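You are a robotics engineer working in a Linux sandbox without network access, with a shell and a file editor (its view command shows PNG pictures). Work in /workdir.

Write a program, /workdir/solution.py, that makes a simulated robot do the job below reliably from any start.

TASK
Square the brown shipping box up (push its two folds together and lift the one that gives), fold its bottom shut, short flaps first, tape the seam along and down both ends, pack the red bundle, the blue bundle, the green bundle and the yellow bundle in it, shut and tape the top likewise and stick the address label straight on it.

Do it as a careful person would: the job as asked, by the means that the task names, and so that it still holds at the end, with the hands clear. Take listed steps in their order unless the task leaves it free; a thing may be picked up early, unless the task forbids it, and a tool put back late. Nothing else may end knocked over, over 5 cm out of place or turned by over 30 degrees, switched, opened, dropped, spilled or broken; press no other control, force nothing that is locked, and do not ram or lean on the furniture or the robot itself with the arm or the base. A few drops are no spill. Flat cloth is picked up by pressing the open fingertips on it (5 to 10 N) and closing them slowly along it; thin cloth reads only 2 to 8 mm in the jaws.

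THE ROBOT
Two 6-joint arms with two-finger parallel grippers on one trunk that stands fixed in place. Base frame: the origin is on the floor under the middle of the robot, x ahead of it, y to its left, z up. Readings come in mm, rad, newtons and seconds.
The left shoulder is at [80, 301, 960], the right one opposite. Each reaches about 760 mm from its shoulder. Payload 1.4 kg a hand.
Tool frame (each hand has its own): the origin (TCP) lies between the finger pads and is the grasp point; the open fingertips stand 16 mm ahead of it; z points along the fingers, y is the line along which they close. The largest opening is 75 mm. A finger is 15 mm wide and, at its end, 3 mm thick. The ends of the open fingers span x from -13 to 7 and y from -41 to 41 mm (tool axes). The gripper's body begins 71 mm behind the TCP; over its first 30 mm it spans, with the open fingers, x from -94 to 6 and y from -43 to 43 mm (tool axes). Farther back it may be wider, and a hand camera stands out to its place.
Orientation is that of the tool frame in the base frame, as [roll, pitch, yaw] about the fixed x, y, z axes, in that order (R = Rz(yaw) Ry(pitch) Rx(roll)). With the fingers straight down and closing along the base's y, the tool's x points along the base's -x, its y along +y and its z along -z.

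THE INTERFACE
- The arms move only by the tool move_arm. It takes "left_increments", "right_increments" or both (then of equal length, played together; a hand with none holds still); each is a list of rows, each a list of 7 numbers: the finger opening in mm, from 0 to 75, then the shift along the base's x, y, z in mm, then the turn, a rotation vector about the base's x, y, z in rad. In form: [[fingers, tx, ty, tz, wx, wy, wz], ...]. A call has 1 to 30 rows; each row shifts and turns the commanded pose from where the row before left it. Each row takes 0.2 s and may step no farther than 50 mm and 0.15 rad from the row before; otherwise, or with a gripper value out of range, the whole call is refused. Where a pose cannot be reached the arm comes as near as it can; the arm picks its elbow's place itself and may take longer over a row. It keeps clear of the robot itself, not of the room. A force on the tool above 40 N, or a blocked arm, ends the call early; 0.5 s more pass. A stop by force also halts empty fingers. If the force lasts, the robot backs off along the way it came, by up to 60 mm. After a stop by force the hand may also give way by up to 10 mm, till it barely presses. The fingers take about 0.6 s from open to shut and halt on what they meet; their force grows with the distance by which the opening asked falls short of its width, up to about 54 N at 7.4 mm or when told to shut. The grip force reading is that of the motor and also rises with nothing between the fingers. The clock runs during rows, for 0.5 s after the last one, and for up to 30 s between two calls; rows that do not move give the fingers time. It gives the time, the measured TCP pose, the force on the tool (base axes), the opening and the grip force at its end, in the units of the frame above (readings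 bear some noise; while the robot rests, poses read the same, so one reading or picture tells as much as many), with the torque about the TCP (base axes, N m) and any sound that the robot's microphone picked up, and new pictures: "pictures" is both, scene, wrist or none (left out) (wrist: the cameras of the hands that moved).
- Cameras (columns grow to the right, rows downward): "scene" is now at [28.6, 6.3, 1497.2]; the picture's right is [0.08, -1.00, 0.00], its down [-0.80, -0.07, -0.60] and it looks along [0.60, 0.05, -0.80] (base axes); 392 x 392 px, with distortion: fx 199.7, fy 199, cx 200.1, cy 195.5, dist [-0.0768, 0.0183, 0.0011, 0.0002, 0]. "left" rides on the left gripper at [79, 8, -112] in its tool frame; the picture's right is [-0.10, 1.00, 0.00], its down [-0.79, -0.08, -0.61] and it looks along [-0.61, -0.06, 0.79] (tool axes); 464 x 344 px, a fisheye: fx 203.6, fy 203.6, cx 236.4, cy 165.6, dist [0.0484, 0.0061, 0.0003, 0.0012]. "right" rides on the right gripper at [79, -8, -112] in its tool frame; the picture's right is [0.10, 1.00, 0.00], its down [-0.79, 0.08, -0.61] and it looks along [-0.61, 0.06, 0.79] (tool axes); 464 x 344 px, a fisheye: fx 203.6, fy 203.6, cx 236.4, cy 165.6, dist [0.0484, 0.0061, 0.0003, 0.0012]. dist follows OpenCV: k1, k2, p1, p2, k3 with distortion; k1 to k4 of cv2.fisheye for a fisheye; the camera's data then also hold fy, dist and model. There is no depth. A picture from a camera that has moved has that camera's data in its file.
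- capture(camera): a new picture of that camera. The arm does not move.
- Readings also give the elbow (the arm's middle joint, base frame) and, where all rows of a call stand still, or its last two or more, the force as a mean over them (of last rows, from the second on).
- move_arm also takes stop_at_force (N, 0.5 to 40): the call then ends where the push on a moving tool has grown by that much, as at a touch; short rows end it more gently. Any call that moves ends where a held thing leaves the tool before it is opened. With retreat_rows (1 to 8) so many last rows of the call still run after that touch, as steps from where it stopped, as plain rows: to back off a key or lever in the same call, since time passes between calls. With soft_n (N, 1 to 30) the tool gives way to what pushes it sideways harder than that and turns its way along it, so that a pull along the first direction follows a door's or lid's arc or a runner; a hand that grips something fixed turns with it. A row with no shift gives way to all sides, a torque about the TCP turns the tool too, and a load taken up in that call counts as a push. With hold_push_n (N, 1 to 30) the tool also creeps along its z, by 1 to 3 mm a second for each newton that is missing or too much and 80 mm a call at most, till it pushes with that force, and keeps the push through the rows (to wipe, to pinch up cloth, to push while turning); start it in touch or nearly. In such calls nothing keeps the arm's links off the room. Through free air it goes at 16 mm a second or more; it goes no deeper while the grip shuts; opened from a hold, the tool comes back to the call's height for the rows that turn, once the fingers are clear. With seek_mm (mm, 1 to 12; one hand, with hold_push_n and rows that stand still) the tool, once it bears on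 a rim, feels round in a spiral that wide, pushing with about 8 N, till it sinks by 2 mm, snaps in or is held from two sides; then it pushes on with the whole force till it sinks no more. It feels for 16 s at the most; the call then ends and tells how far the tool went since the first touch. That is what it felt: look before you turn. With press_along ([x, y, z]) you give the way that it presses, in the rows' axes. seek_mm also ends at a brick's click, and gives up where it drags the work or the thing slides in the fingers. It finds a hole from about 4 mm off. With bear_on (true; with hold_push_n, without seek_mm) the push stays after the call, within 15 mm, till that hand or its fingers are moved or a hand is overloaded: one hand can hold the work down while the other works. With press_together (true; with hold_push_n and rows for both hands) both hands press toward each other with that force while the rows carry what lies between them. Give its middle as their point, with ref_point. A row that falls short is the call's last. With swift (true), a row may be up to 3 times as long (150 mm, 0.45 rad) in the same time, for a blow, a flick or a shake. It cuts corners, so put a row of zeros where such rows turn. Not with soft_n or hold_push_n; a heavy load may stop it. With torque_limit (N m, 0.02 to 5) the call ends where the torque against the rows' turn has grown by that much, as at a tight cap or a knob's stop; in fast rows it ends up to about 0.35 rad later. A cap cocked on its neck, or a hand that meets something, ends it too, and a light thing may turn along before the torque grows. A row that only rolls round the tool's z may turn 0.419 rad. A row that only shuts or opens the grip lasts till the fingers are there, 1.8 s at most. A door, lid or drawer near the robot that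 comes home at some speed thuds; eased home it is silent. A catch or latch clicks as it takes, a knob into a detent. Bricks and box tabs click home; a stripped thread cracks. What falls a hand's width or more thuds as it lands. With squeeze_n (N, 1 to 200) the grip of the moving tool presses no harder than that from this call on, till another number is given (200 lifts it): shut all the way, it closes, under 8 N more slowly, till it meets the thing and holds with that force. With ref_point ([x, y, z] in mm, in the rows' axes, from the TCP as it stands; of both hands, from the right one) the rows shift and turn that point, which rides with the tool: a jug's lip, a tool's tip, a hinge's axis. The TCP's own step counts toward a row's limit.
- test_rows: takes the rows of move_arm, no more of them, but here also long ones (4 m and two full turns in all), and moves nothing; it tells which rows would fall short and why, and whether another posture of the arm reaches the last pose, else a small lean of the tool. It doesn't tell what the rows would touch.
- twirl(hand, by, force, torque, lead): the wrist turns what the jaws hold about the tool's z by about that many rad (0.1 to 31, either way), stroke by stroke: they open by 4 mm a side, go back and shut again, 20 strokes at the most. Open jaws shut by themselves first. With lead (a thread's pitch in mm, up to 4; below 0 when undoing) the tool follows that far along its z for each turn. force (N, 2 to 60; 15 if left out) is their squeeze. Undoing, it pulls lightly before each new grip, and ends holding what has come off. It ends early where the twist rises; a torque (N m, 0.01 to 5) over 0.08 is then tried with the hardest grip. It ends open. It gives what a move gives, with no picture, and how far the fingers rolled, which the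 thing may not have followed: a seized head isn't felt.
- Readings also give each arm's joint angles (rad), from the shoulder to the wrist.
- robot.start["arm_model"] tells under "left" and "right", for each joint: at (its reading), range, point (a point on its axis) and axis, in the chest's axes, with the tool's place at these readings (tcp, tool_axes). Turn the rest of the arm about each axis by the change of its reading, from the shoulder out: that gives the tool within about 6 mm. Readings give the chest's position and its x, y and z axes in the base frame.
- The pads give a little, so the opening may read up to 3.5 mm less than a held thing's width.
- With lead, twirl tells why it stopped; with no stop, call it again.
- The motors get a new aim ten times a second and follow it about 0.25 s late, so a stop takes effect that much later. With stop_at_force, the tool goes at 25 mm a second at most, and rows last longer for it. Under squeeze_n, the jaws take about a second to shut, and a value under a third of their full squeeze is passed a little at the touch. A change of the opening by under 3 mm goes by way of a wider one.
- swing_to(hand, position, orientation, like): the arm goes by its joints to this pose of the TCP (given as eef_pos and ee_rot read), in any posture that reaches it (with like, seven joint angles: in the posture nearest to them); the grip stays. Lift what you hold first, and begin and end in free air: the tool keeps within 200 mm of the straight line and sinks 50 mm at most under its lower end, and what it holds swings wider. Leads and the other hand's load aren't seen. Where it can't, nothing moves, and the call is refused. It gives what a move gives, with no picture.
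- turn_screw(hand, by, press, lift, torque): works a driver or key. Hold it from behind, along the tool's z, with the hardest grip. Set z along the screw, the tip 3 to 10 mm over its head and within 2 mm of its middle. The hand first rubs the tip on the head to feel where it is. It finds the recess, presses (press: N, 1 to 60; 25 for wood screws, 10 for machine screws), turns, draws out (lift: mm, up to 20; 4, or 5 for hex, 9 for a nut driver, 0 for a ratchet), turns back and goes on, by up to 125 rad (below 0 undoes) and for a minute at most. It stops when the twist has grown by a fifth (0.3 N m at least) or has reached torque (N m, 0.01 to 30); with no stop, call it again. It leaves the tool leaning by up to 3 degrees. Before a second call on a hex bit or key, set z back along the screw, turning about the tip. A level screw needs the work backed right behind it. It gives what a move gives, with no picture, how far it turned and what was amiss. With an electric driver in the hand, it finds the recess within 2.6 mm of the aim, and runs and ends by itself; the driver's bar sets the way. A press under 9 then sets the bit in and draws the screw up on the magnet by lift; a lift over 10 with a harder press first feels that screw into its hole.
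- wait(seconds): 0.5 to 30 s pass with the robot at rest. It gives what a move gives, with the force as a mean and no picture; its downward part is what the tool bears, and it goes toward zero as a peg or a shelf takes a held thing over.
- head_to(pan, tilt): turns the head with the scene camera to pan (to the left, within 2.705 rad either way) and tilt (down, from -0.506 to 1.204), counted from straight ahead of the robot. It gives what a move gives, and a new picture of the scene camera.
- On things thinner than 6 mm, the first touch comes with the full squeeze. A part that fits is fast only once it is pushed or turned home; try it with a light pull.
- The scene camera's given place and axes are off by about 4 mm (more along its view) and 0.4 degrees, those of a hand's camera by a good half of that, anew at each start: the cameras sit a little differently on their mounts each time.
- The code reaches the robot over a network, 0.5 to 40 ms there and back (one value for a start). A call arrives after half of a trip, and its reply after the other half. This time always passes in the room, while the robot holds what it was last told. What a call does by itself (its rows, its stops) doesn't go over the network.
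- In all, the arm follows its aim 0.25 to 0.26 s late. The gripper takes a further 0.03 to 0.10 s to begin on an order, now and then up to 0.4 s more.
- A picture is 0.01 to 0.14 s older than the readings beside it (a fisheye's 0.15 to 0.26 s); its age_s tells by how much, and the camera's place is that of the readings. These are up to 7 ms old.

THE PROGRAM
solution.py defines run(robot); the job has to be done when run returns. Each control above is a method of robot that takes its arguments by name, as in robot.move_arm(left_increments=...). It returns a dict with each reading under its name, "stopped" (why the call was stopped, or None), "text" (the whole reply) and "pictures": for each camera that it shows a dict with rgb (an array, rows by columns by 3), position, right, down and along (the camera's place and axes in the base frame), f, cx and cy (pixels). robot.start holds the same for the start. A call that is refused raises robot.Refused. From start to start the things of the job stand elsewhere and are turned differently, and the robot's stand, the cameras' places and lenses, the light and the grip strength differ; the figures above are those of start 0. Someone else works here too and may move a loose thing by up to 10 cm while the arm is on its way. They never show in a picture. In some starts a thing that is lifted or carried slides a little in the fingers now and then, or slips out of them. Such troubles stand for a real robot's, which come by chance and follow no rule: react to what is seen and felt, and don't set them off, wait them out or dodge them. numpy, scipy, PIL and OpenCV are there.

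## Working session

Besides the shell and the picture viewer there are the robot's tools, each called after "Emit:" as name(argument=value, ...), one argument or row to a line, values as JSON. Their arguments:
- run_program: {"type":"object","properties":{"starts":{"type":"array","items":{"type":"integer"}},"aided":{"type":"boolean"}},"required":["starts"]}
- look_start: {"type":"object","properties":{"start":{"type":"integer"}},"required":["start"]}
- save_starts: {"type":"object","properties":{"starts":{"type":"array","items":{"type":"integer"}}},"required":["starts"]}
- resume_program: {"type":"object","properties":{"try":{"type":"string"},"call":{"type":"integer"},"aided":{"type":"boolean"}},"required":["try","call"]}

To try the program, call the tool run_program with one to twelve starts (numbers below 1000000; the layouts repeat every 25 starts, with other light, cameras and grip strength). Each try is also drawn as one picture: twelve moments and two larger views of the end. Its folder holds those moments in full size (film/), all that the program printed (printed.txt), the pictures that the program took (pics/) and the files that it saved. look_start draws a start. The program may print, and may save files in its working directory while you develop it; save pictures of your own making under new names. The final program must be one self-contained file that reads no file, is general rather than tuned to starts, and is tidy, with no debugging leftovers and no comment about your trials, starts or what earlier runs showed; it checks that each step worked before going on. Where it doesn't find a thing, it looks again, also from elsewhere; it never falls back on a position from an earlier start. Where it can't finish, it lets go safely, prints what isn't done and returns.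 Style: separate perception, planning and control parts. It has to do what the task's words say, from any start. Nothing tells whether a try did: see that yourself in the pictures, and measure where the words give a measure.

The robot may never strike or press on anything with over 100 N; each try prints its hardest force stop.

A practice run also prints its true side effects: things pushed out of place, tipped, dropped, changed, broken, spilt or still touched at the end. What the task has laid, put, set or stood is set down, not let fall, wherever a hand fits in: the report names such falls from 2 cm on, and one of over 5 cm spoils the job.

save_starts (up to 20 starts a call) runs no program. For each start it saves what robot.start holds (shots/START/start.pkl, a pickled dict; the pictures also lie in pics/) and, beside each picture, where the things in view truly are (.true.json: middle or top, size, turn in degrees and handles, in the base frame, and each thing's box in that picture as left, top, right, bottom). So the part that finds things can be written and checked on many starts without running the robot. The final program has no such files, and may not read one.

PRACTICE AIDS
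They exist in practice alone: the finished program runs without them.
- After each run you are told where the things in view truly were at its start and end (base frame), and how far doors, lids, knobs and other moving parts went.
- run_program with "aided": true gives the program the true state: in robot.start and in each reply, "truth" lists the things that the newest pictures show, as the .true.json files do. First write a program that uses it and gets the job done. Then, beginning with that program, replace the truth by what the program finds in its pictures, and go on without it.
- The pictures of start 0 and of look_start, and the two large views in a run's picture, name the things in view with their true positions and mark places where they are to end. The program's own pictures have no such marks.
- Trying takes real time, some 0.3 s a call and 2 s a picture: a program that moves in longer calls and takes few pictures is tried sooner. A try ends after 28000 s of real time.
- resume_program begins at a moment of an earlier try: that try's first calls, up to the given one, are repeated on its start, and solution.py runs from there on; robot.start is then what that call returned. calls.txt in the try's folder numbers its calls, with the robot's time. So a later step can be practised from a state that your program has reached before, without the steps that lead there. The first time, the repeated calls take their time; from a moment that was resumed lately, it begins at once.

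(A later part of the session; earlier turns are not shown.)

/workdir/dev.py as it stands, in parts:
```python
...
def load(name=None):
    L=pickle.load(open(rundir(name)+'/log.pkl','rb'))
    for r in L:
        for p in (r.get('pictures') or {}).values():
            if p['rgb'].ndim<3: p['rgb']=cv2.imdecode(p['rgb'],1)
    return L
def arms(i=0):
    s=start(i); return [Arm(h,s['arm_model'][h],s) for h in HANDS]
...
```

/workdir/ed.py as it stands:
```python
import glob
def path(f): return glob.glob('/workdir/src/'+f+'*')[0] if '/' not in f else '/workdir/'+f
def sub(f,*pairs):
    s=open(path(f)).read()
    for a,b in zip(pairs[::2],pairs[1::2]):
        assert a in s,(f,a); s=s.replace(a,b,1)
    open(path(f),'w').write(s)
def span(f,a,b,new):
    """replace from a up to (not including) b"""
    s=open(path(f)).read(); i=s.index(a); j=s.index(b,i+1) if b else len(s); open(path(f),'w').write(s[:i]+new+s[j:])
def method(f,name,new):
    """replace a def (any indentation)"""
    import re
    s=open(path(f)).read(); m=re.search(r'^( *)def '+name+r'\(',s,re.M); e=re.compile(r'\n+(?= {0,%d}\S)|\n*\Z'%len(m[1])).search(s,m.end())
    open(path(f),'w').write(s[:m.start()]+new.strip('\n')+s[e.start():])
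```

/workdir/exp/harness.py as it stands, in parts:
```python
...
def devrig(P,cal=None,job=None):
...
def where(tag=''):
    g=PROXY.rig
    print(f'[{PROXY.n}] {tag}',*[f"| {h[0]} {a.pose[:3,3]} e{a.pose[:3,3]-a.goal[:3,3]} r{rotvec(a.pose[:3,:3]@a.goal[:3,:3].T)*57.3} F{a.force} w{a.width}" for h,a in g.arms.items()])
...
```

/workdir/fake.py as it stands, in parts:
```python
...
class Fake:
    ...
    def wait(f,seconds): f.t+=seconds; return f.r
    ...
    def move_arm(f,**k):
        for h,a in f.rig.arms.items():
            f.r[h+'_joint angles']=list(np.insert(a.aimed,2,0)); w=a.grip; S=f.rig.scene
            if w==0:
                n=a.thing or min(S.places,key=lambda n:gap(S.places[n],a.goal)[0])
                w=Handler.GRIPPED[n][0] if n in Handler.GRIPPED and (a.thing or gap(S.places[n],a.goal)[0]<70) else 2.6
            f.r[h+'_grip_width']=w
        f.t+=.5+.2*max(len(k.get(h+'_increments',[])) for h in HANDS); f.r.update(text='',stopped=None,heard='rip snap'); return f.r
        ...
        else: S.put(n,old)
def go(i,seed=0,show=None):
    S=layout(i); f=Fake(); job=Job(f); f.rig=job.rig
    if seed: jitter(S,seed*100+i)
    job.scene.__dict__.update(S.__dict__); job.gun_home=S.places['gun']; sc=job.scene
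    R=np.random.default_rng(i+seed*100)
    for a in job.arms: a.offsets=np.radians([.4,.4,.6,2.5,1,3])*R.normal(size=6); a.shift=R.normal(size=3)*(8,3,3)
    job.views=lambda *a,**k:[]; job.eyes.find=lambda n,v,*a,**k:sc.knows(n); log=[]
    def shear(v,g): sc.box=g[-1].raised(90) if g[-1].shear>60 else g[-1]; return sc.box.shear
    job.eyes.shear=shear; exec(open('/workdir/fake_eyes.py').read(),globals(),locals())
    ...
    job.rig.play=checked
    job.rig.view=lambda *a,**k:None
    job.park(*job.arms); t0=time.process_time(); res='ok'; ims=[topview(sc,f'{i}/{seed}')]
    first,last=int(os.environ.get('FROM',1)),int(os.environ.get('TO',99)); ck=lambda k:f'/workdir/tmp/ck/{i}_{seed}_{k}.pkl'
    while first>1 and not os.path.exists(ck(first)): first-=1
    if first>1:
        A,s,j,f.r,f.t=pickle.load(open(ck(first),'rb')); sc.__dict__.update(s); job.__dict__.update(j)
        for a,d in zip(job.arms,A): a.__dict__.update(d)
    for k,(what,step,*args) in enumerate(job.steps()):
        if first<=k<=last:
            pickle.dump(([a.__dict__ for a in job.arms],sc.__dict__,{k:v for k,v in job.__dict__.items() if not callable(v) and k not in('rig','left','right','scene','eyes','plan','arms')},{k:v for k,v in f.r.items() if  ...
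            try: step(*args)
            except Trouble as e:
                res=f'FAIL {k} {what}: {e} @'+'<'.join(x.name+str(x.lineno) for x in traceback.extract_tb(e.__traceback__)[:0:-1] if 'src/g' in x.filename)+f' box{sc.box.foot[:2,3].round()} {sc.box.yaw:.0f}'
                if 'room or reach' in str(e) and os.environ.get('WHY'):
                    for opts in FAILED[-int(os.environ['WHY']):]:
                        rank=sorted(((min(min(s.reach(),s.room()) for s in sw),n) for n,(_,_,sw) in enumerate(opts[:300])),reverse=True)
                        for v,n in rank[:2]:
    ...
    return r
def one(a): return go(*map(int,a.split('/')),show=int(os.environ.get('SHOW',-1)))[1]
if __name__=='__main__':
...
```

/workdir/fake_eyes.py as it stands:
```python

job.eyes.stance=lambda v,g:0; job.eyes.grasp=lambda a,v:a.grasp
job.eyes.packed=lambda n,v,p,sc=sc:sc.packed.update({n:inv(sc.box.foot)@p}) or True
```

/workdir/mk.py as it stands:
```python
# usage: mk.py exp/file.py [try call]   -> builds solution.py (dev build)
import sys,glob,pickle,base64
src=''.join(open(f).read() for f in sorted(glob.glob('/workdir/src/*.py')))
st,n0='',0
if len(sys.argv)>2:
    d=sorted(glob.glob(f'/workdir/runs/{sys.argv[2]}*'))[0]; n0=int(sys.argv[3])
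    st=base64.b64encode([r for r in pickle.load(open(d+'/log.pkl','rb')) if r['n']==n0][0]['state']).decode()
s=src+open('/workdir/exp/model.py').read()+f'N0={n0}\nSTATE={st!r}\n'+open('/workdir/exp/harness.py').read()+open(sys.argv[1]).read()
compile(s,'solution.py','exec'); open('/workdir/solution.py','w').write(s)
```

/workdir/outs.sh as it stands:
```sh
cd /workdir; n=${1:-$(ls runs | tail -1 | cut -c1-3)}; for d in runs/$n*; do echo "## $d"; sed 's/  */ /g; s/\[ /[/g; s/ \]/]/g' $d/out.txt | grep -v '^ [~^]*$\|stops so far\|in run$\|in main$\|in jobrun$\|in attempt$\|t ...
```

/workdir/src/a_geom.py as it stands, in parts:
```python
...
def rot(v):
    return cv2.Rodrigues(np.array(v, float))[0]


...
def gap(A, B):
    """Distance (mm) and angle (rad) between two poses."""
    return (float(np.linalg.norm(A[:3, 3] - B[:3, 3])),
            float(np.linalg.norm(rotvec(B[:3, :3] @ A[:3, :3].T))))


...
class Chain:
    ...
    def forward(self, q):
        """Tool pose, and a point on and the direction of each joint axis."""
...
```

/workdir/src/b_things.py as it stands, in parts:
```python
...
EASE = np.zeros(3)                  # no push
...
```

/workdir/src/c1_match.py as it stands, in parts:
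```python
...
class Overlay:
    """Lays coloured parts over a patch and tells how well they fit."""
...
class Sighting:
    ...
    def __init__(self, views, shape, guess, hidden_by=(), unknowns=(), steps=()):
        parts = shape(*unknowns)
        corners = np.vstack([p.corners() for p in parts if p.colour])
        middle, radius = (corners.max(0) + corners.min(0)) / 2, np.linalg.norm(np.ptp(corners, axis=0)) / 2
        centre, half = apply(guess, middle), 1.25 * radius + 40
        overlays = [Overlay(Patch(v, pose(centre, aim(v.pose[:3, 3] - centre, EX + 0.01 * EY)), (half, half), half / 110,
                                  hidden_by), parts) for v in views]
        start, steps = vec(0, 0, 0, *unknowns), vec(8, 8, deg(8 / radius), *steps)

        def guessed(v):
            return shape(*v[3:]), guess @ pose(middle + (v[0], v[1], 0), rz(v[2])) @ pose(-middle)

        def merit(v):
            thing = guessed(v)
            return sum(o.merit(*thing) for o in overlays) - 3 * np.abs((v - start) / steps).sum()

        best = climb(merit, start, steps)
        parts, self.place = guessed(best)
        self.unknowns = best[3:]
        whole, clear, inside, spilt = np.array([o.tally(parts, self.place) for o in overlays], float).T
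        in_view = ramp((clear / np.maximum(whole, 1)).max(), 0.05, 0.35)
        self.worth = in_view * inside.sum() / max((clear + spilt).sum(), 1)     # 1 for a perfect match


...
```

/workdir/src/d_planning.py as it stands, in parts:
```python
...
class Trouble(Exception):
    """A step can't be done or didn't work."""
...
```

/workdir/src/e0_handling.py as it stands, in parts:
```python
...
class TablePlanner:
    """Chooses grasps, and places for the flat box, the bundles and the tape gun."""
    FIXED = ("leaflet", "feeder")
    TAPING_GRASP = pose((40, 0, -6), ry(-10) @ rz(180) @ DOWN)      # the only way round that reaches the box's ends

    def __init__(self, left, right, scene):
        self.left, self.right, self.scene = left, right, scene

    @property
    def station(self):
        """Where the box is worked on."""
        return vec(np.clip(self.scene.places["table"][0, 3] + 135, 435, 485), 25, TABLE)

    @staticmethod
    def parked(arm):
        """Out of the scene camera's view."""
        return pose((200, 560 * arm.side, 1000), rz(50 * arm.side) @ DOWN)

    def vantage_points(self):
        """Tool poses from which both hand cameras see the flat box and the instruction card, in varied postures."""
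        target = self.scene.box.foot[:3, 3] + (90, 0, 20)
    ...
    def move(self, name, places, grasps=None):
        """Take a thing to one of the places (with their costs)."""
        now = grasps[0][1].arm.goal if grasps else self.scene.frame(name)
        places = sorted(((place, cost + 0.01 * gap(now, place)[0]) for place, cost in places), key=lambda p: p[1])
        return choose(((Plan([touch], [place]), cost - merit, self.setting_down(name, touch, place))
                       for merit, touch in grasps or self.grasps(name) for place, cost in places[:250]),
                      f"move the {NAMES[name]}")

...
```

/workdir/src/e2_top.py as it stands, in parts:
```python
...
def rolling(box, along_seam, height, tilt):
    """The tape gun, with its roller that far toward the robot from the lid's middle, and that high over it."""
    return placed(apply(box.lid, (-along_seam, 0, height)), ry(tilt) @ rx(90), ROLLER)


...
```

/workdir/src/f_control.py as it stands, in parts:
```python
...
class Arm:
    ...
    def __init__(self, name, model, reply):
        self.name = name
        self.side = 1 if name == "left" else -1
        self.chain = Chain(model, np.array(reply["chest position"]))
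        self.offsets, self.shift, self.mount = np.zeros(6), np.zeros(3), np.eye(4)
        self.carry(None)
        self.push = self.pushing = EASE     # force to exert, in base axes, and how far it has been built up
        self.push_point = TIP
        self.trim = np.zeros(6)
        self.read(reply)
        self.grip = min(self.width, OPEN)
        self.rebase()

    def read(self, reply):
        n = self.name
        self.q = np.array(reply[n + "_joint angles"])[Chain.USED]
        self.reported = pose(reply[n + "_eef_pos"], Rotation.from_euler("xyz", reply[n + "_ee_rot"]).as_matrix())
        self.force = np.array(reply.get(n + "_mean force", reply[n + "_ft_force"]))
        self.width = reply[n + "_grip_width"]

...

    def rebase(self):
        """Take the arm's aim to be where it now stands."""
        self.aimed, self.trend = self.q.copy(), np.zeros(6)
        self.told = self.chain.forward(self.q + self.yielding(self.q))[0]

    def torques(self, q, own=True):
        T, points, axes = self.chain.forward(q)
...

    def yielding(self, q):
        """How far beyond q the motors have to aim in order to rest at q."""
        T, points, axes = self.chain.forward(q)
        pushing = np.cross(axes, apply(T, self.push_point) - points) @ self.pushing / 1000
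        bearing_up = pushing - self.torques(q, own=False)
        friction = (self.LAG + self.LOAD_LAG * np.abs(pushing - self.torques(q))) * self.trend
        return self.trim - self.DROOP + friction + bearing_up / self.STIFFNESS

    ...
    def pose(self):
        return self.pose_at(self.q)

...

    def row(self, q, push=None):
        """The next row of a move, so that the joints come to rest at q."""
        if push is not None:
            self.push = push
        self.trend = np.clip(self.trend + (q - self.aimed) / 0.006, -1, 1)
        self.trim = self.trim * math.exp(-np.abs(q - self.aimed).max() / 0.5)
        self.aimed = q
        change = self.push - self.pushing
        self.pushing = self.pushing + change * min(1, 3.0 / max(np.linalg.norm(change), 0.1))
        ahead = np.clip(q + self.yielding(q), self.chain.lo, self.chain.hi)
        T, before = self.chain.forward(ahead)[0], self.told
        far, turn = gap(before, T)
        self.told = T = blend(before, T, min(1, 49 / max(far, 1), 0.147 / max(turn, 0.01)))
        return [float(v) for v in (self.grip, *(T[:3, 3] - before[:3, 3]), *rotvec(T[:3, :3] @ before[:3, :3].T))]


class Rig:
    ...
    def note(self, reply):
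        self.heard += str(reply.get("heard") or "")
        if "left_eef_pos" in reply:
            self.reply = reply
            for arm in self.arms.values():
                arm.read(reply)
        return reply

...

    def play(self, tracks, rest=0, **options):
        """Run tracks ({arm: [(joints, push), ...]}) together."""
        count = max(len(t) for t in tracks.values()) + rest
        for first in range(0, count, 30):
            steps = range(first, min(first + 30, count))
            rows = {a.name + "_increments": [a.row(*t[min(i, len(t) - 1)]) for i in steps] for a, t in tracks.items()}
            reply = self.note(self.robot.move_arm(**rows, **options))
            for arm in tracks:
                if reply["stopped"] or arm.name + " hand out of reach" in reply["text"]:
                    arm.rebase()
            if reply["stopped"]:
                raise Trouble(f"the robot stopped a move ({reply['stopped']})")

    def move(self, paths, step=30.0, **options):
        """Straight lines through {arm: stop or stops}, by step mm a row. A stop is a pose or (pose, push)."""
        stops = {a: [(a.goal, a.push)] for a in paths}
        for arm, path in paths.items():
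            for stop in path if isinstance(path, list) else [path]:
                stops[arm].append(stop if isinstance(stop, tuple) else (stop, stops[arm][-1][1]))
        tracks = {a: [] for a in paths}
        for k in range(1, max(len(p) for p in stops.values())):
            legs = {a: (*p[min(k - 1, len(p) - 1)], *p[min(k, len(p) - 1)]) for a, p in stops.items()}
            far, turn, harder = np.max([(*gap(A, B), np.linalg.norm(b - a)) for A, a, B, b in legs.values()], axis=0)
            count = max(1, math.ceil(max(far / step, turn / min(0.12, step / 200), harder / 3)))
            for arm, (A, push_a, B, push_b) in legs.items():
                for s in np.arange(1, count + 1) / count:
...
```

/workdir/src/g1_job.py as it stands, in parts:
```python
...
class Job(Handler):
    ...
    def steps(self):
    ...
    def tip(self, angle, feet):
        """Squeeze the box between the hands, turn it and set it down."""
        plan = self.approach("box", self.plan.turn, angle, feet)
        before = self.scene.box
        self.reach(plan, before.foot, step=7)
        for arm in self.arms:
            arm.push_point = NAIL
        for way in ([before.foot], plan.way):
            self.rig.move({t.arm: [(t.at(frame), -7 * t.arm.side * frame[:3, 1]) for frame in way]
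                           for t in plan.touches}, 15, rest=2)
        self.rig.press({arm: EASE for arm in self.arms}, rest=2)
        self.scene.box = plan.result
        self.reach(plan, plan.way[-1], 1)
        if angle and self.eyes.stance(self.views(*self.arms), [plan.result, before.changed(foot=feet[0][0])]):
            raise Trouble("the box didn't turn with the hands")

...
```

```bash
cd /workdir && grep -B2 -A3 blocked runs/037_start7/out.txt | head -12 | cut -c1-220; cat > tmp/t3.py <<'EOF'
exec(open('/workdir/dev.py').read())
A=arms(); out=[]
for d in sorted(glob.glob('runs/0[23]*')):
    if not os.path.exists(d+'/log.pkl'): continue
    L=pickle.load(open(d+'/log.pkl','rb')); prev={}
    for r in L:
        if r['call']=='move_arm' and r.get('state'):
            try: st=pickle.loads(r['state'])
            except Exception: continue
            for a in A:
                if a.name+'_increments' in r['kw'] and 'told' in st[a.name]:
                    a.read(r); told=st[a.name]['told']; rows=np.array(r['kw'][a.name+'_increments'])
                    if r['stopped'] and a.name in prev:
                        told=prev[a.name]
                        for row in rows: told=pose(told[:3,3]+row[1:4],rot(row[4:])@told[:3,:3])
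                    prev[a.name]=told
                    g=gap(told,a.chain.forward(a.q)[0]); still=int((np.abs(rows[:,1:4]).max(1)<.5)[::-1].cumprod().sum())
                    if g[0]>55 or r['stopped']: out.append((round(g[0]/np.linalg.norm(a.force),1),d[5:],r['n'],a.name[0],round(g[0]),round(g[1],2),round(np.linalg.norm(a.force),1),still,bool(r['stopped'])))
for o in sorted(out)[::-1][:22]+[o for o in out if o[-1]]: print(*o)
EOF
python3 tmp/t3.py
```

```text
[4]  | l [459.5 264.9 895.1] e[-0.4 -0.5 -1. ] r[ 0.6 -0.2 -0.2] F[0.1 0.4 1.4] w75.2 | r [352.1 -65.4 913. ] e[-1.2  0.5 -3.6] r[-0.3  0.4  0.2] F[ 3.3  0.6 -0.4] w75.3
  [5] STOP stopped in row 11 (left hand): the arm was blocked (hand on the other arm); the commanded pose is now the measured one
  [5] ! left hand out of reach, approached as far as the arm can: row 11 (row 11: the arm would meet the other arm; short by 6.0 mm and 0.035 rad)
  [5] ! right hand out of reach, approached as far as the arm can: row 11 (row 11: the arm would meet the other arm; short by 7.0 mm and 0.07 rad)
  [5] ! stops so far: 1
  [5] ! stopped in row 11 (left hand): the arm was blocked (hand on the other arm); the commanded pose is now the measured one
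A C the robot stopped a move (stopped in row 11 (left hand): the arm was blocked (hand on the other arm); the commanded pose is now the measured one)
  [6] ! stops so far: 1
  [7] ! stops so far: 1
[7]  | l [306.  151.8 914.5] e[ 0.1 -7.5  0.7] r[-1.7  1.4 -1.7] F[ 2.3 -1.7  0.6] w75.2 | r [ 348.6 -172.4  938.5] e[2.8 6.  5.5] r[ 2.9  0.4 -1.9] F[ 2.6 -1.1 -0.5] w75.3
55.7 037_start8 14 l 216 1.11 3.9 1 False
51.0 037_start8 13 l 215 1.12 4.2 0 False
14.8 039_start10 198 r 78 0.27 5.3 2 True
12.3 028_start6 237 r 63 0.21 5.1 2 False
11.8 026_start6 225 r 64 0.25 5.4 0 False
10.4 031_start6 274 r 67 0.17 6.4 1 False
10.4 028_start6 234 r 61 0.21 5.9 2 False
9.6 031_start6 273 r 67 0.17 6.9 1 False
9.3 031_start6 278 r 65 0.17 7.0 1 False
9.3 031_start6 275 r 67 0.18 7.2 1 False
9.2 037_start7 5 l 34 0.2 3.7 0 True
9.0 031_start6 285 r 59 0.15 6.6 1 False
8.7 039_start10 195 r 60 0.17 6.9 0 False
8.5 031_start6 277 r 67 0.17 7.9 1 False
8.1 026_start6 232 r 59 0.1 7.3 2 False
7.9 039_start10 194 r 61 0.18 7.7 2 False
7.8 031_start6 279 r 56 0.14 7.2 1 False
7.8 031_start6 276 r 67 0.17 8.7 1 False
7.7 031_start6 286 r 63 0.16 8.2 1 False
7.7 028_start6 243 r 59 0.17 7.6 2 False
7.2 028_start6 232 r 60 0.11 8.4 2 False
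6.6 036_start6 343 l 67 0.22 10.1 3 False
9.2 037_start7 5 l 34 0.2 3.7 0 True
5.6 037_start7 5 r 27 0.31 4.7 0 True
14.8 039_start10 198 r 78 0.27 5.3 2 True
```

```bash
cd /workdir && cat > exp/k1.py <<'EOF'
def main(P):
    job=Job(P); g=devrig(P,job=job); R=g.right; box=job.scene.box
    at=lambda *s:(box.foot@rolling(box,*s)@R.grasp,EASE)
    def w(t): where(t); print('   lag',np.round(gap(R.told,R.chain.forward(R.q)[0]),2)*(1,100),g.reply['right_wrist_torque'])
    try:
        g.move({R:[at(-138,0,85),at(-140,30,70),at(-110,32,58)]},12); w('no rest')
        g.wait(1); w('wait')
        g.move({R:[at(-110,36,58)]},1); w('creep')
        g.play({R:[(R.aimed,)]*3}); w('rest')
        g.move({R:[at(-110,80,50)]},12); w('high')
        g.play({R:[(R.aimed,)]*3}); w('rest')
    except Trouble as e: w('stopped')
    g.wait(1); w('wait')
    g.play({R:[(R.aimed,)]*3}); w('rest')
    g.move({R:[at(-110,32,58)]},12); w('again')
    g.play({R:[(R.aimed,)]*3}); w('rest')
EOF
python3 mk.py exp/k1.py 039_start10 197
```

```text
(no output)
```

Emit:
resume_program(
  try="039_start10",
  call=197,
)

```text
start 10: the program ran to its end; ended at 286 s after 4 calls; force stops 0; side effects: ct back bottom is still touched; ct gun is still touched; picture: runs/040_start10/film.png
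truly, at the start (base frame, mm): brown shipping box middle [461.0, 156.0, 742.0], turned -91.0 degrees; red bundle middle [490.0, 344.0, 757.0], turned -180.0 degrees; brown shipping box inside top [417.0, 156.0, 828.0], turned -91.0 degrees; blue bundle middle [501.0, 522.0, 757.0], turned 48.0 degrees; green bundle middle [676.0, 424.0, 757.0], turned -177.0 degrees; yellow bundle middle [659.0, 504.0, 757.0], turned 171.0 degrees; address label middle [416.0, -378.0, 815.0], turned -126.0 degrees; brown shipping box back bottom flap middle [365.0, -13.0, 752.0], turned to 0.0 degrees (shut 90.0, open 0.0); brown shipping box front bottom flap middle [367.0, 157.0, 742.0], turned to 0.0 degrees (shut 90.0, open 0.0); brown shipping box back wall middle [459.0, -14.0, 752.0], turned to 178.0 degrees (shut 90.0, open 0.0); brown shipping box left bottom flap middle [372.0, 192.0, 749.0], turned to 0.0 degrees (shut 90.0, open 0.0); brown shipping box left wall middle [462.0, 191.0, 749.0], turned to 2.0 degrees (shut 90.0, open 0.0); brown shipping box back top flap middle [553.0, -15.0, 752.0], turned to 0.0 degrees (shut 90.0, open 0.0); brown shipping box front top flap middle [555.0, 155.0, 742.0], turned to 0.0 degrees (shut 90.0, open 0.0); brown shipping box left top flap middle [552.0, 190.0, 749.0], turned to 0.0 degrees (shut 90.0, open 0.0); blue tape gun middle [538.0, -222.0, 769.0], turned -1.0 degrees
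truly, at the end (base frame, mm): brown shipping box middle [408.0, -45.0, 876.0], turned -24.0 degrees; red bundle middle [342.0, 459.0, 757.0], turned -120.0 degrees; brown shipping box inside top [444.0, 34.0, 921.0], turned -24.0 degrees; blue bundle middle [501.0, 522.0, 757.0], turned 48.0 degrees; green bundle middle [676.0, 424.0, 757.0], turned -177.0 degrees; yellow bundle middle [659.0, 504.0, 757.0], turned 171.0 degrees; address label middle [416.0, -378.0, 815.0], turned -126.0 degrees; brown shipping box left bottom flap middle [372.0, 67.0, 922.0], turned to 91.2 degrees (shut 90.0, open 0.0); blue tape gun middle [506.0, 4.0, 1091.0], turned -36.0 degrees; brown shipping box left wall middle [333.0, 85.0, 876.0], turned to 90.0 degrees (shut 90.0, open 0.0); brown shipping box front bottom flap middle [426.0, -5.0, 928.0], turned to 88.5 degrees (shut 90.0, open 0.0); brown shipping box back bottom flap middle [462.0, 74.0, 927.0], turned to 90.3 degrees (shut 90.0, open 0.0); brown shipping box back wall middle [480.0, 113.0, 876.0], turned to 90.0 degrees (shut 90.0, open 0.0); brown shipping box left top flap middle [333.0, 85.0, 787.0], turned to 0.0 degrees (shut 90.0, open 0.0); brown shipping box front top flap middle [408.0, -45.0, 783.0], turned to -0.4 degrees (shut 90.0, open 0.0); brown shipping box back top flap middle [479.0, 111.0, 783.0], turned to 3.3 degrees (shut 90.0, open 0.0)
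truly, parts that move: brown shipping box back bottom flap turns from 90 (shut) to 0 (open) degrees: 0 at the start, -1.4 to 90.3 on the way, 90.3 at the end; brown shipping box front bottom flap turns from 90 (shut) to 0 (open) degrees: 0 at the start, 0 to 90.3 on the way, 88.5 at the end; brown shipping box back wall turns from 90 (shut) to 0 (open) degrees: 178 at the start, 45 to 178 on the way, 90 at the end; brown shipping box left bottom flap turns from 90 (shut) to 0 (open) degrees: 0 at the start, 0 to 154.8 on the way, 91.2 at the end; brown shipping box left wall turns from 90 (shut) to 0 (open) degrees: 2 at the start, 2 to 135 on the way, 90 at the end; brown shipping box back top flap turns from 90 (shut) to 0 (open) degrees: 0 at the start, 0 to 3.4 on the way, 3.3 at the end; brown shipping box front top flap turns from 90 (shut) to 0 (open) degrees: 0 at the start, -0.5 to 0.9 on the way, -0.4 at the end; brown shipping box left top flap turns from 90 (shut) to 0 (open) degrees: 0 at the start, 0 to 0 on the way, 0 at the end
```

```bash
cd /workdir && sh outs.sh | sed 's/| l.*| r/r/'
```

```text
## runs/040_start10
 [198] STOP stopped in row 13 (right hand): the arm was blocked; the commanded pose is now the measured one
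 [198] ! stopped in row 13 (right hand): the arm was blocked; the commanded pose is now the measured one
[198] stopped r [475.2 29.4 1125.8] e[0. 0. 0.] r[0. 0. 0.] F[-0.4 -0.8 -2.5] w21.9
 lag [53.6 17.] [0.14, 0.07, 0.0]
[199] wait r [473.7 28.9 1119.8] e[-1.5 -0.5 -6.] r[-0.5 1.3 0.] F[0.2 -0.3 -0.7] w21.9
 lag [59.9 19.] [-0.1, 0.2, -0.02]
[200] rest r [473.7 28.9 1119.8] e[-1.5 -0.5 -6.] r[-0.5 1.3 0.] F[-0. -0.6 -0.1] w21.9
 lag [59.9 19.] [-0.1, 0.17, -0.04]
 [201] STOP stopped in row 2 (right hand): the arm was blocked; the commanded pose is now the measured one
 [201] ! stopped in row 2 (right hand): the arm was blocked; the commanded pose is now the measured one
Traceback (most recent call last):
 File "solution.py", line 1521, in move
 self.play(tracks, **options)
 File "solution.py", line 1502, in play
 raise Trouble(f"the robot stopped a move ({reply['stopped']})")
<run_path>.Trouble: the robot stopped a move (stopped in row 2 (right hand): the arm was blocked; the commanded pose is now the measured one)
END call 201 real 10 cpu 1
```

```bash
cd /workdir && cat > tmp/e.py <<'EOF'
exec(open('/workdir/ed.py').read())
sub('f_','''        self.aimed, self.trend = self.q.copy(), np.zeros(6)
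        self.told = self.chain.forward(self.q + self.yielding(self.q))[0]
''','''        self.aimed, self.trend = self.q.copy(), np.zeros(6)
        self.push = self.pushing = EASE     # force to exert, in base axes, and how far it has been built up
        self.told = self.chain.forward(self.q)[0]
''','''        self.push = self.pushing = EASE     # force to exert, in base axes, and how far it has been built up
        self.push_point''','        self.push_point')
EOF
python3 tmp/e.py; cat > exp/k1.py <<'EOF'
def main(P):
    job=Job(P); g=devrig(P,job=job); R=g.right; box=job.scene.box
    at=lambda *s:(box.foot@rolling(box,*s)@R.grasp,EASE)
    def w(t): print(t,R.pose[:3,3],'e',(R.pose-R.goal)[:3,3],'lag',np.round(gap(R.told,R.chain.forward(R.q)[0]),2)*(1,100),R.force,np.array(P.log[-1]['kw']['right_increments'])[:,1:4].sum(0))
    for s in [(-138,0,85),(-140,30,80),(-140,40,70),(-130,50,66),(-120,60,62),(-110,70,58),(-100,70,55),(-100,70,55),(-100,70,55),(-100,70,55),(-120,70,62),(-120,70,62),(-140,70,70)]:
        try: g.move({R:at(*s)},12,rest=2); w(s)
        except Trouble as e: w(str(s)+' stopped')
EOF
python3 mk.py exp/k1.py 039_start10 197; python3 - <<'EOF'
exec(open('/workdir/dev.py').read())
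r=load('040')[-1]; print(np.array(r['kw']['right_increments']),r['right_eef_pos'],r['right_ft_force'])
EOF
```

```text
[[ 0.    0.16 -1.3  25.76  0.03 -0.08 -0.  ]
 [ 0.   -0.72 -1.49 15.21  0.02 -0.04 -0.  ]] [468.3, 29.5, 1144.3] [-0.1, 0.4, -1.2]
```

Emit:
resume_program(
  try="039_start10",
  call=197,
)

```text
start 10: the program ran to its end; ended at 299 s after 13 calls; force stops 0; side effects: ct back bottom is still touched; ct gun is still touched; picture: runs/041_start10/film.png
truly, at the start (base frame, mm): brown shipping box middle [461.0, 156.0, 742.0], turned -91.0 degrees; red bundle middle [490.0, 344.0, 757.0], turned -180.0 degrees; brown shipping box inside top [417.0, 156.0, 828.0], turned -91.0 degrees; blue bundle middle [501.0, 522.0, 757.0], turned 48.0 degrees; green bundle middle [676.0, 424.0, 757.0], turned -177.0 degrees; yellow bundle middle [659.0, 504.0, 757.0], turned 171.0 degrees; address label middle [416.0, -378.0, 815.0], turned -126.0 degrees; brown shipping box back bottom flap middle [365.0, -13.0, 752.0], turned to 0.0 degrees (shut 90.0, open 0.0); brown shipping box front bottom flap middle [367.0, 157.0, 742.0], turned to 0.0 degrees (shut 90.0, open 0.0); brown shipping box back wall middle [459.0, -14.0, 752.0], turned to 178.0 degrees (shut 90.0, open 0.0); brown shipping box left bottom flap middle [372.0, 192.0, 749.0], turned to 0.0 degrees (shut 90.0, open 0.0); brown shipping box left wall middle [462.0, 191.0, 749.0], turned to 2.0 degrees (shut 90.0, open 0.0); brown shipping box back top flap middle [553.0, -15.0, 752.0], turned to 0.0 degrees (shut 90.0, open 0.0); brown shipping box front top flap middle [555.0, 155.0, 742.0], turned to 0.0 degrees (shut 90.0, open 0.0); brown shipping box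 left top flap middle [552.0, 190.0, 749.0], turned to 0.0 degrees (shut 90.0, open 0.0); blue tape gun middle [538.0, -222.0, 769.0], turned -1.0 degrees
truly, at the end (base frame, mm): brown shipping box middle [407.0, -45.0, 876.0], turned -25.0 degrees; red bundle middle [342.0, 459.0, 757.0], turned -120.0 degrees; brown shipping box inside top [444.0, 33.0, 921.0], turned -25.0 degrees; blue bundle middle [501.0, 522.0, 757.0], turned 48.0 degrees; green bundle middle [676.0, 424.0, 757.0], turned -177.0 degrees; yellow bundle middle [659.0, 504.0, 757.0], turned 171.0 degrees; address label middle [416.0, -378.0, 815.0], turned -126.0 degrees; brown shipping box left bottom flap middle [372.0, 66.0, 922.0], turned to 91.1 degrees (shut 90.0, open 0.0); blue tape gun middle [571.0, -15.0, 1166.0], turned -28.0 degrees; brown shipping box left wall middle [333.0, 84.0, 876.0], turned to 90.0 degrees (shut 90.0, open 0.0); brown shipping box front bottom flap middle [425.0, -6.0, 929.0], turned to 88.1 degrees (shut 90.0, open 0.0); brown shipping box back bottom flap middle [462.0, 73.0, 927.0], turned to 90.0 degrees (shut 90.0, open 0.0); brown shipping box back wall middle [480.0, 113.0, 876.0], turned to 90.0 degrees (shut 90.0, open 0.0); brown shipping box left top flap middle [333.0, 84.0, 787.0], turned to 0.0 degrees (shut 90.0, open 0.0); brown shipping box front top flap middle [407.0, -46.0, 783.0], turned to -0.2 degrees (shut 90.0, open 0.0); brown shipping box back top flap middle [479.0, 111.0, 783.0], turned to 2.4 degrees (shut 90.0, open 0.0)
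truly, parts that move: brown shipping box back bottom flap turns from 90 (shut) to 0 (open) degrees: 0 at the start, 0 to 90.3 on the way, 90 at the end; brown shipping box front bottom flap turns from 90 (shut) to 0 (open) degrees: 0 at the start, 0 to 88.2 on the way, 88.1 at the end; brown shipping box back wall turns from 90 (shut) to 0 (open) degrees: 178 at the start, 90 to 178 on the way, 90 at the end; brown shipping box left bottom flap turns from 90 (shut) to 0 (open) degrees: 0 at the start, 0 to 91.2 on the way, 91.1 at the end; brown shipping box left wall turns from 90 (shut) to 0 (open) degrees: 2 at the start, 2 to 90 on the way, 90 at the end; brown shipping box back top flap turns from 90 (shut) to 0 (open) degrees: 0 at the start, 0 to 2.4 on the way, 2.4 at the end; brown shipping box front top flap turns from 90 (shut) to 0 (open) degrees: 0 at the start, -0.5 to 0 on the way, -0.2 at the end; brown shipping box left top flap turns from 90 (shut) to 0 (open) degrees: 0 at the start, 0 to 0 on the way, 0 at the end
```

```bash
cd /workdir && sh outs.sh | grep -v '!'
```

```text
## runs/041_start10
(-138, 0, 85) [580.4 -16.1 1125.] e [-5.3 3.4 0.6] lag [39.4 14.] [-6.9 -2.3 -7.8] [34.9 -23.4 21.3]
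(-140, 30, 80) [568.8 -11.4 1153.7] e [-3.3 1.7 -1.2] lag [69.3 20.] [-0.8 -0.4 -7.1] [-27.2 0.9 59.9]
(-140, 40, 70) [540.4 1.6 1160.] e [-1.2 0.2 -1.2] lag [61.6 21.] [5.7 1.8 -0.8] [-26.7 14.2 0.1]
(-130, 50, 66) [519.1 11.9 1166.7] e [-1.5 0.4 -1.4] lag [62.2 21.] [5.2 2.2 -0.7] [-21.4 8.9 7.6]
(-120, 60, 62) [497.6 23. 1172.6] e [-2.2 1.7 -1.6] lag [62.7 21.] [4.6 1.9 -1.1] [-21.2 8.7 6.5]
 [203] STOP stopped in row 4 (right hand): the arm was blocked; the commanded pose is now the measured one
(-110, 70, 58) stopped [473.7 30.1 1164.2] e [0. 0. 0.] lag [0. 0.] [4.1 2.5 -0.8] [-20.9 8.5 5.3]
 [204] STOP stopped in row 4 (right hand): the arm was blocked; the commanded pose is now the measured one
(-100, 70, 55) stopped [463.9 41.5 1172.5] e [0. 0. 0.] lag [0. 0.] [0.3 0.2 -2.8] [-18.3 3.2 71.9]
 [205] STOP stopped in row 3 (right hand): the arm was blocked; the commanded pose is now the measured one
(-100, 70, 55) stopped [464.6 42.5 1166.] e [0. 0. 0.] lag [0. 0.] [-0.6 -0.3 -2.4] [-6.9 -8.6 62.4]
 [206] STOP stopped in row 3 (right hand): the arm was blocked; the commanded pose is now the measured one
(-100, 70, 55) stopped [466.2 41.5 1178.9] e [0. 0. 0.] lag [0. 0.] [0.5 -0.2 -2.4] [-7.6 -10. 69.4]
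 [207] STOP stopped in row 3 (right hand): the arm was blocked; the commanded pose is now the measured one
(-100, 70, 55) stopped [459.6 37.3 1157.5] e [0. 0. 0.] lag [0. 0.] [2.2 2. -2.4] [-10.4 -8. 45.5]
(-120, 70, 62) [502.2 24.7 1192.8] e [2.4 3.4 8.7] lag [38.2 11.] [-4.3 -1.9 -8.] [41.1 -16.9 73.9]
(-120, 70, 62) [502.7 23.9 1192.8] e [2.9 2.6 8.7] lag [38.2 11.] [-4.8 -2. -7.9] [-0. -0. 0.]
(-140, 70, 70) [545.1 2.5 1198.5] e [3.5 1.1 7.2] lag [35.4 10.] [-5.3 -1.9 -8.8] [41.4 -19.7 2.2]
END call 210 real 23 cpu 0
```

```bash
cd /workdir
cat > tmp/e.py <<'EOF'
exec(open('/workdir/ed.py').read())
sub('f_','def yielding(self, q):','def yielding(self, q, trend):','np.abs(pushing - self.torques(q))) * self.trend','np.abs(pushing - self.torques(q))) * trend',
'''    def row(self, q, push=None):
        """The next row of a move, so that the joints come to rest at q."""''','''    def row(self, q, push=None, arrived=False):
        """The next row of a move, so that the joints come to rest at q. Once there, they need not beat friction."""''',
'q + self.yielding(q),','q + self.yielding(q, self.trend * (not arrived)),',
'''    def rebase(self):''','''    @property
    def burdened(self):
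        return bool(self.load) and self.load[1] > 2

    def rebase(self):''')
method('f_','play','''
    def play(self, tracks, rest=0, **options):
        """Run tracks ({arm: [(joints, push), ...]}) together."""
        count = max(len(t) for t in tracks.values()) + rest
        for first in range(0, count, 28):
            part = {a: [t[min(i, len(t) - 1)] for i in range(first, min(first + 28, count))] for a, t in tracks.items()}
            stopped, aims = self.send(part, **options)
            if stopped and "blocked;" in stopped and any(a.burdened for a in self.arms):
                stopped, _ = self.send({arm: [end] * 6 for arm, end in aims.items()})   # its sag may pass for a block
            if stopped:
                raise Trouble(f"the robot stopped a move ({stopped})")

    def send(self, tracks, **options):
        """One call. Tells why it was stopped, if it was, and where the arms were to end."""
        rows = {arm: [arm.row(*stop) for stop in track] for arm, track in tracks.items()}
        if any(arm.burdened for arm in tracks):
            for arm in tracks:
                rows[arm] += [arm.row(arm.aimed), arm.row(arm.aimed, arrived=arm.burdened)]
        aims = {arm: (arm.aimed, arm.push) for arm in self.arms}
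        reply = self.note(self.robot.move_arm(**{a.name + "_increments": r for a, r in rows.items()}, **options))
        for arm in self.arms:
            if reply["stopped"] or arm.name + " hand out of reach" in reply["text"]:
                arm.rebase()
        return reply["stopped"], aims
'''.replace('in self.arms','in self.arms.values()'))
sub('c1_','''        overlays = [Overlay(''','''        views = [v for v in views if np.linalg.norm(v.pose[:3, 3] - centre) > 2.5 * radius - 170] or views
        overlays = [Overlay(''')
sub('./fake.py','def go(i,seed=0,show=None):','''def rich(x):
    if isinstance(x,dict):
        d={k:rich(v) for k,v in x.items() if k!='__class'}
        if '__class' not in x: return d
        c=globals()[x['__class']]; o=c.__new__(c); o.__dict__.update(d); return o
    return type(x)(rich(v) for v in x) if isinstance(x,(list,tuple)) else x
def restore(job,run,call):
    L=[r for r in load(run) if r['n']<=call]; st=rich(pickle.loads(L[-1]['state']))
    for a in job.arms: a.__dict__.update(st[a.name])
    job.rig.head_mount=st['head']; job.scene.__dict__.update(st['scene']); job.__dict__.update(st['job']); return L
def go(i,seed=0,show=None,at=None):''',"    for k,(what,step,*args) in enumerate(job.steps()):\n        if first","    if at: restore(job,at[0],int(at[1])); first=int(at[2]); i=at[0]; f.move_arm()\n    for k,(what,step,*args) in enumerate(job.steps()):\n        if first",
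"def one(a): return go","def one(a): return go(0,at=a.split(':'))[1] if ':' in a else go")
EOF
python3 tmp/e.py; TO=3 WHY=3 python3 fake.py 039_start13:24:1
```

```text
039_start13/0 FAIL 1 making room: there is no room or reach to slide the flat box @approach68<make_room62 box[475. 113.] 4
    right opt1 sweep0 -29 slack j6:-10@0 table:3@3/[ 6 24 16] gun:-1@3/[  6 -21  16] box:-2@3/[-13  24  16]
    right opt0 sweep0 -29 slack j6:-10@0 table:3@3/[ 6 30 16] gun:-1@3/[  6 -28  16] box:-2@3/[-13  30  16]
    right opt16 sweep1 -1 slack j3:37@6 table:7@1/[ 6 23 16] gun:1@1/[-24 -27   6] box:-1@4/[  6 -23  16]
    right opt22 sweep1 -6 slack j3:30@6 table:8@1/[ 6 23 16] gun:-3@1/[-24 -27   6] box:-1@2/[  6 -23  16]
     t=4 cpu=3
```

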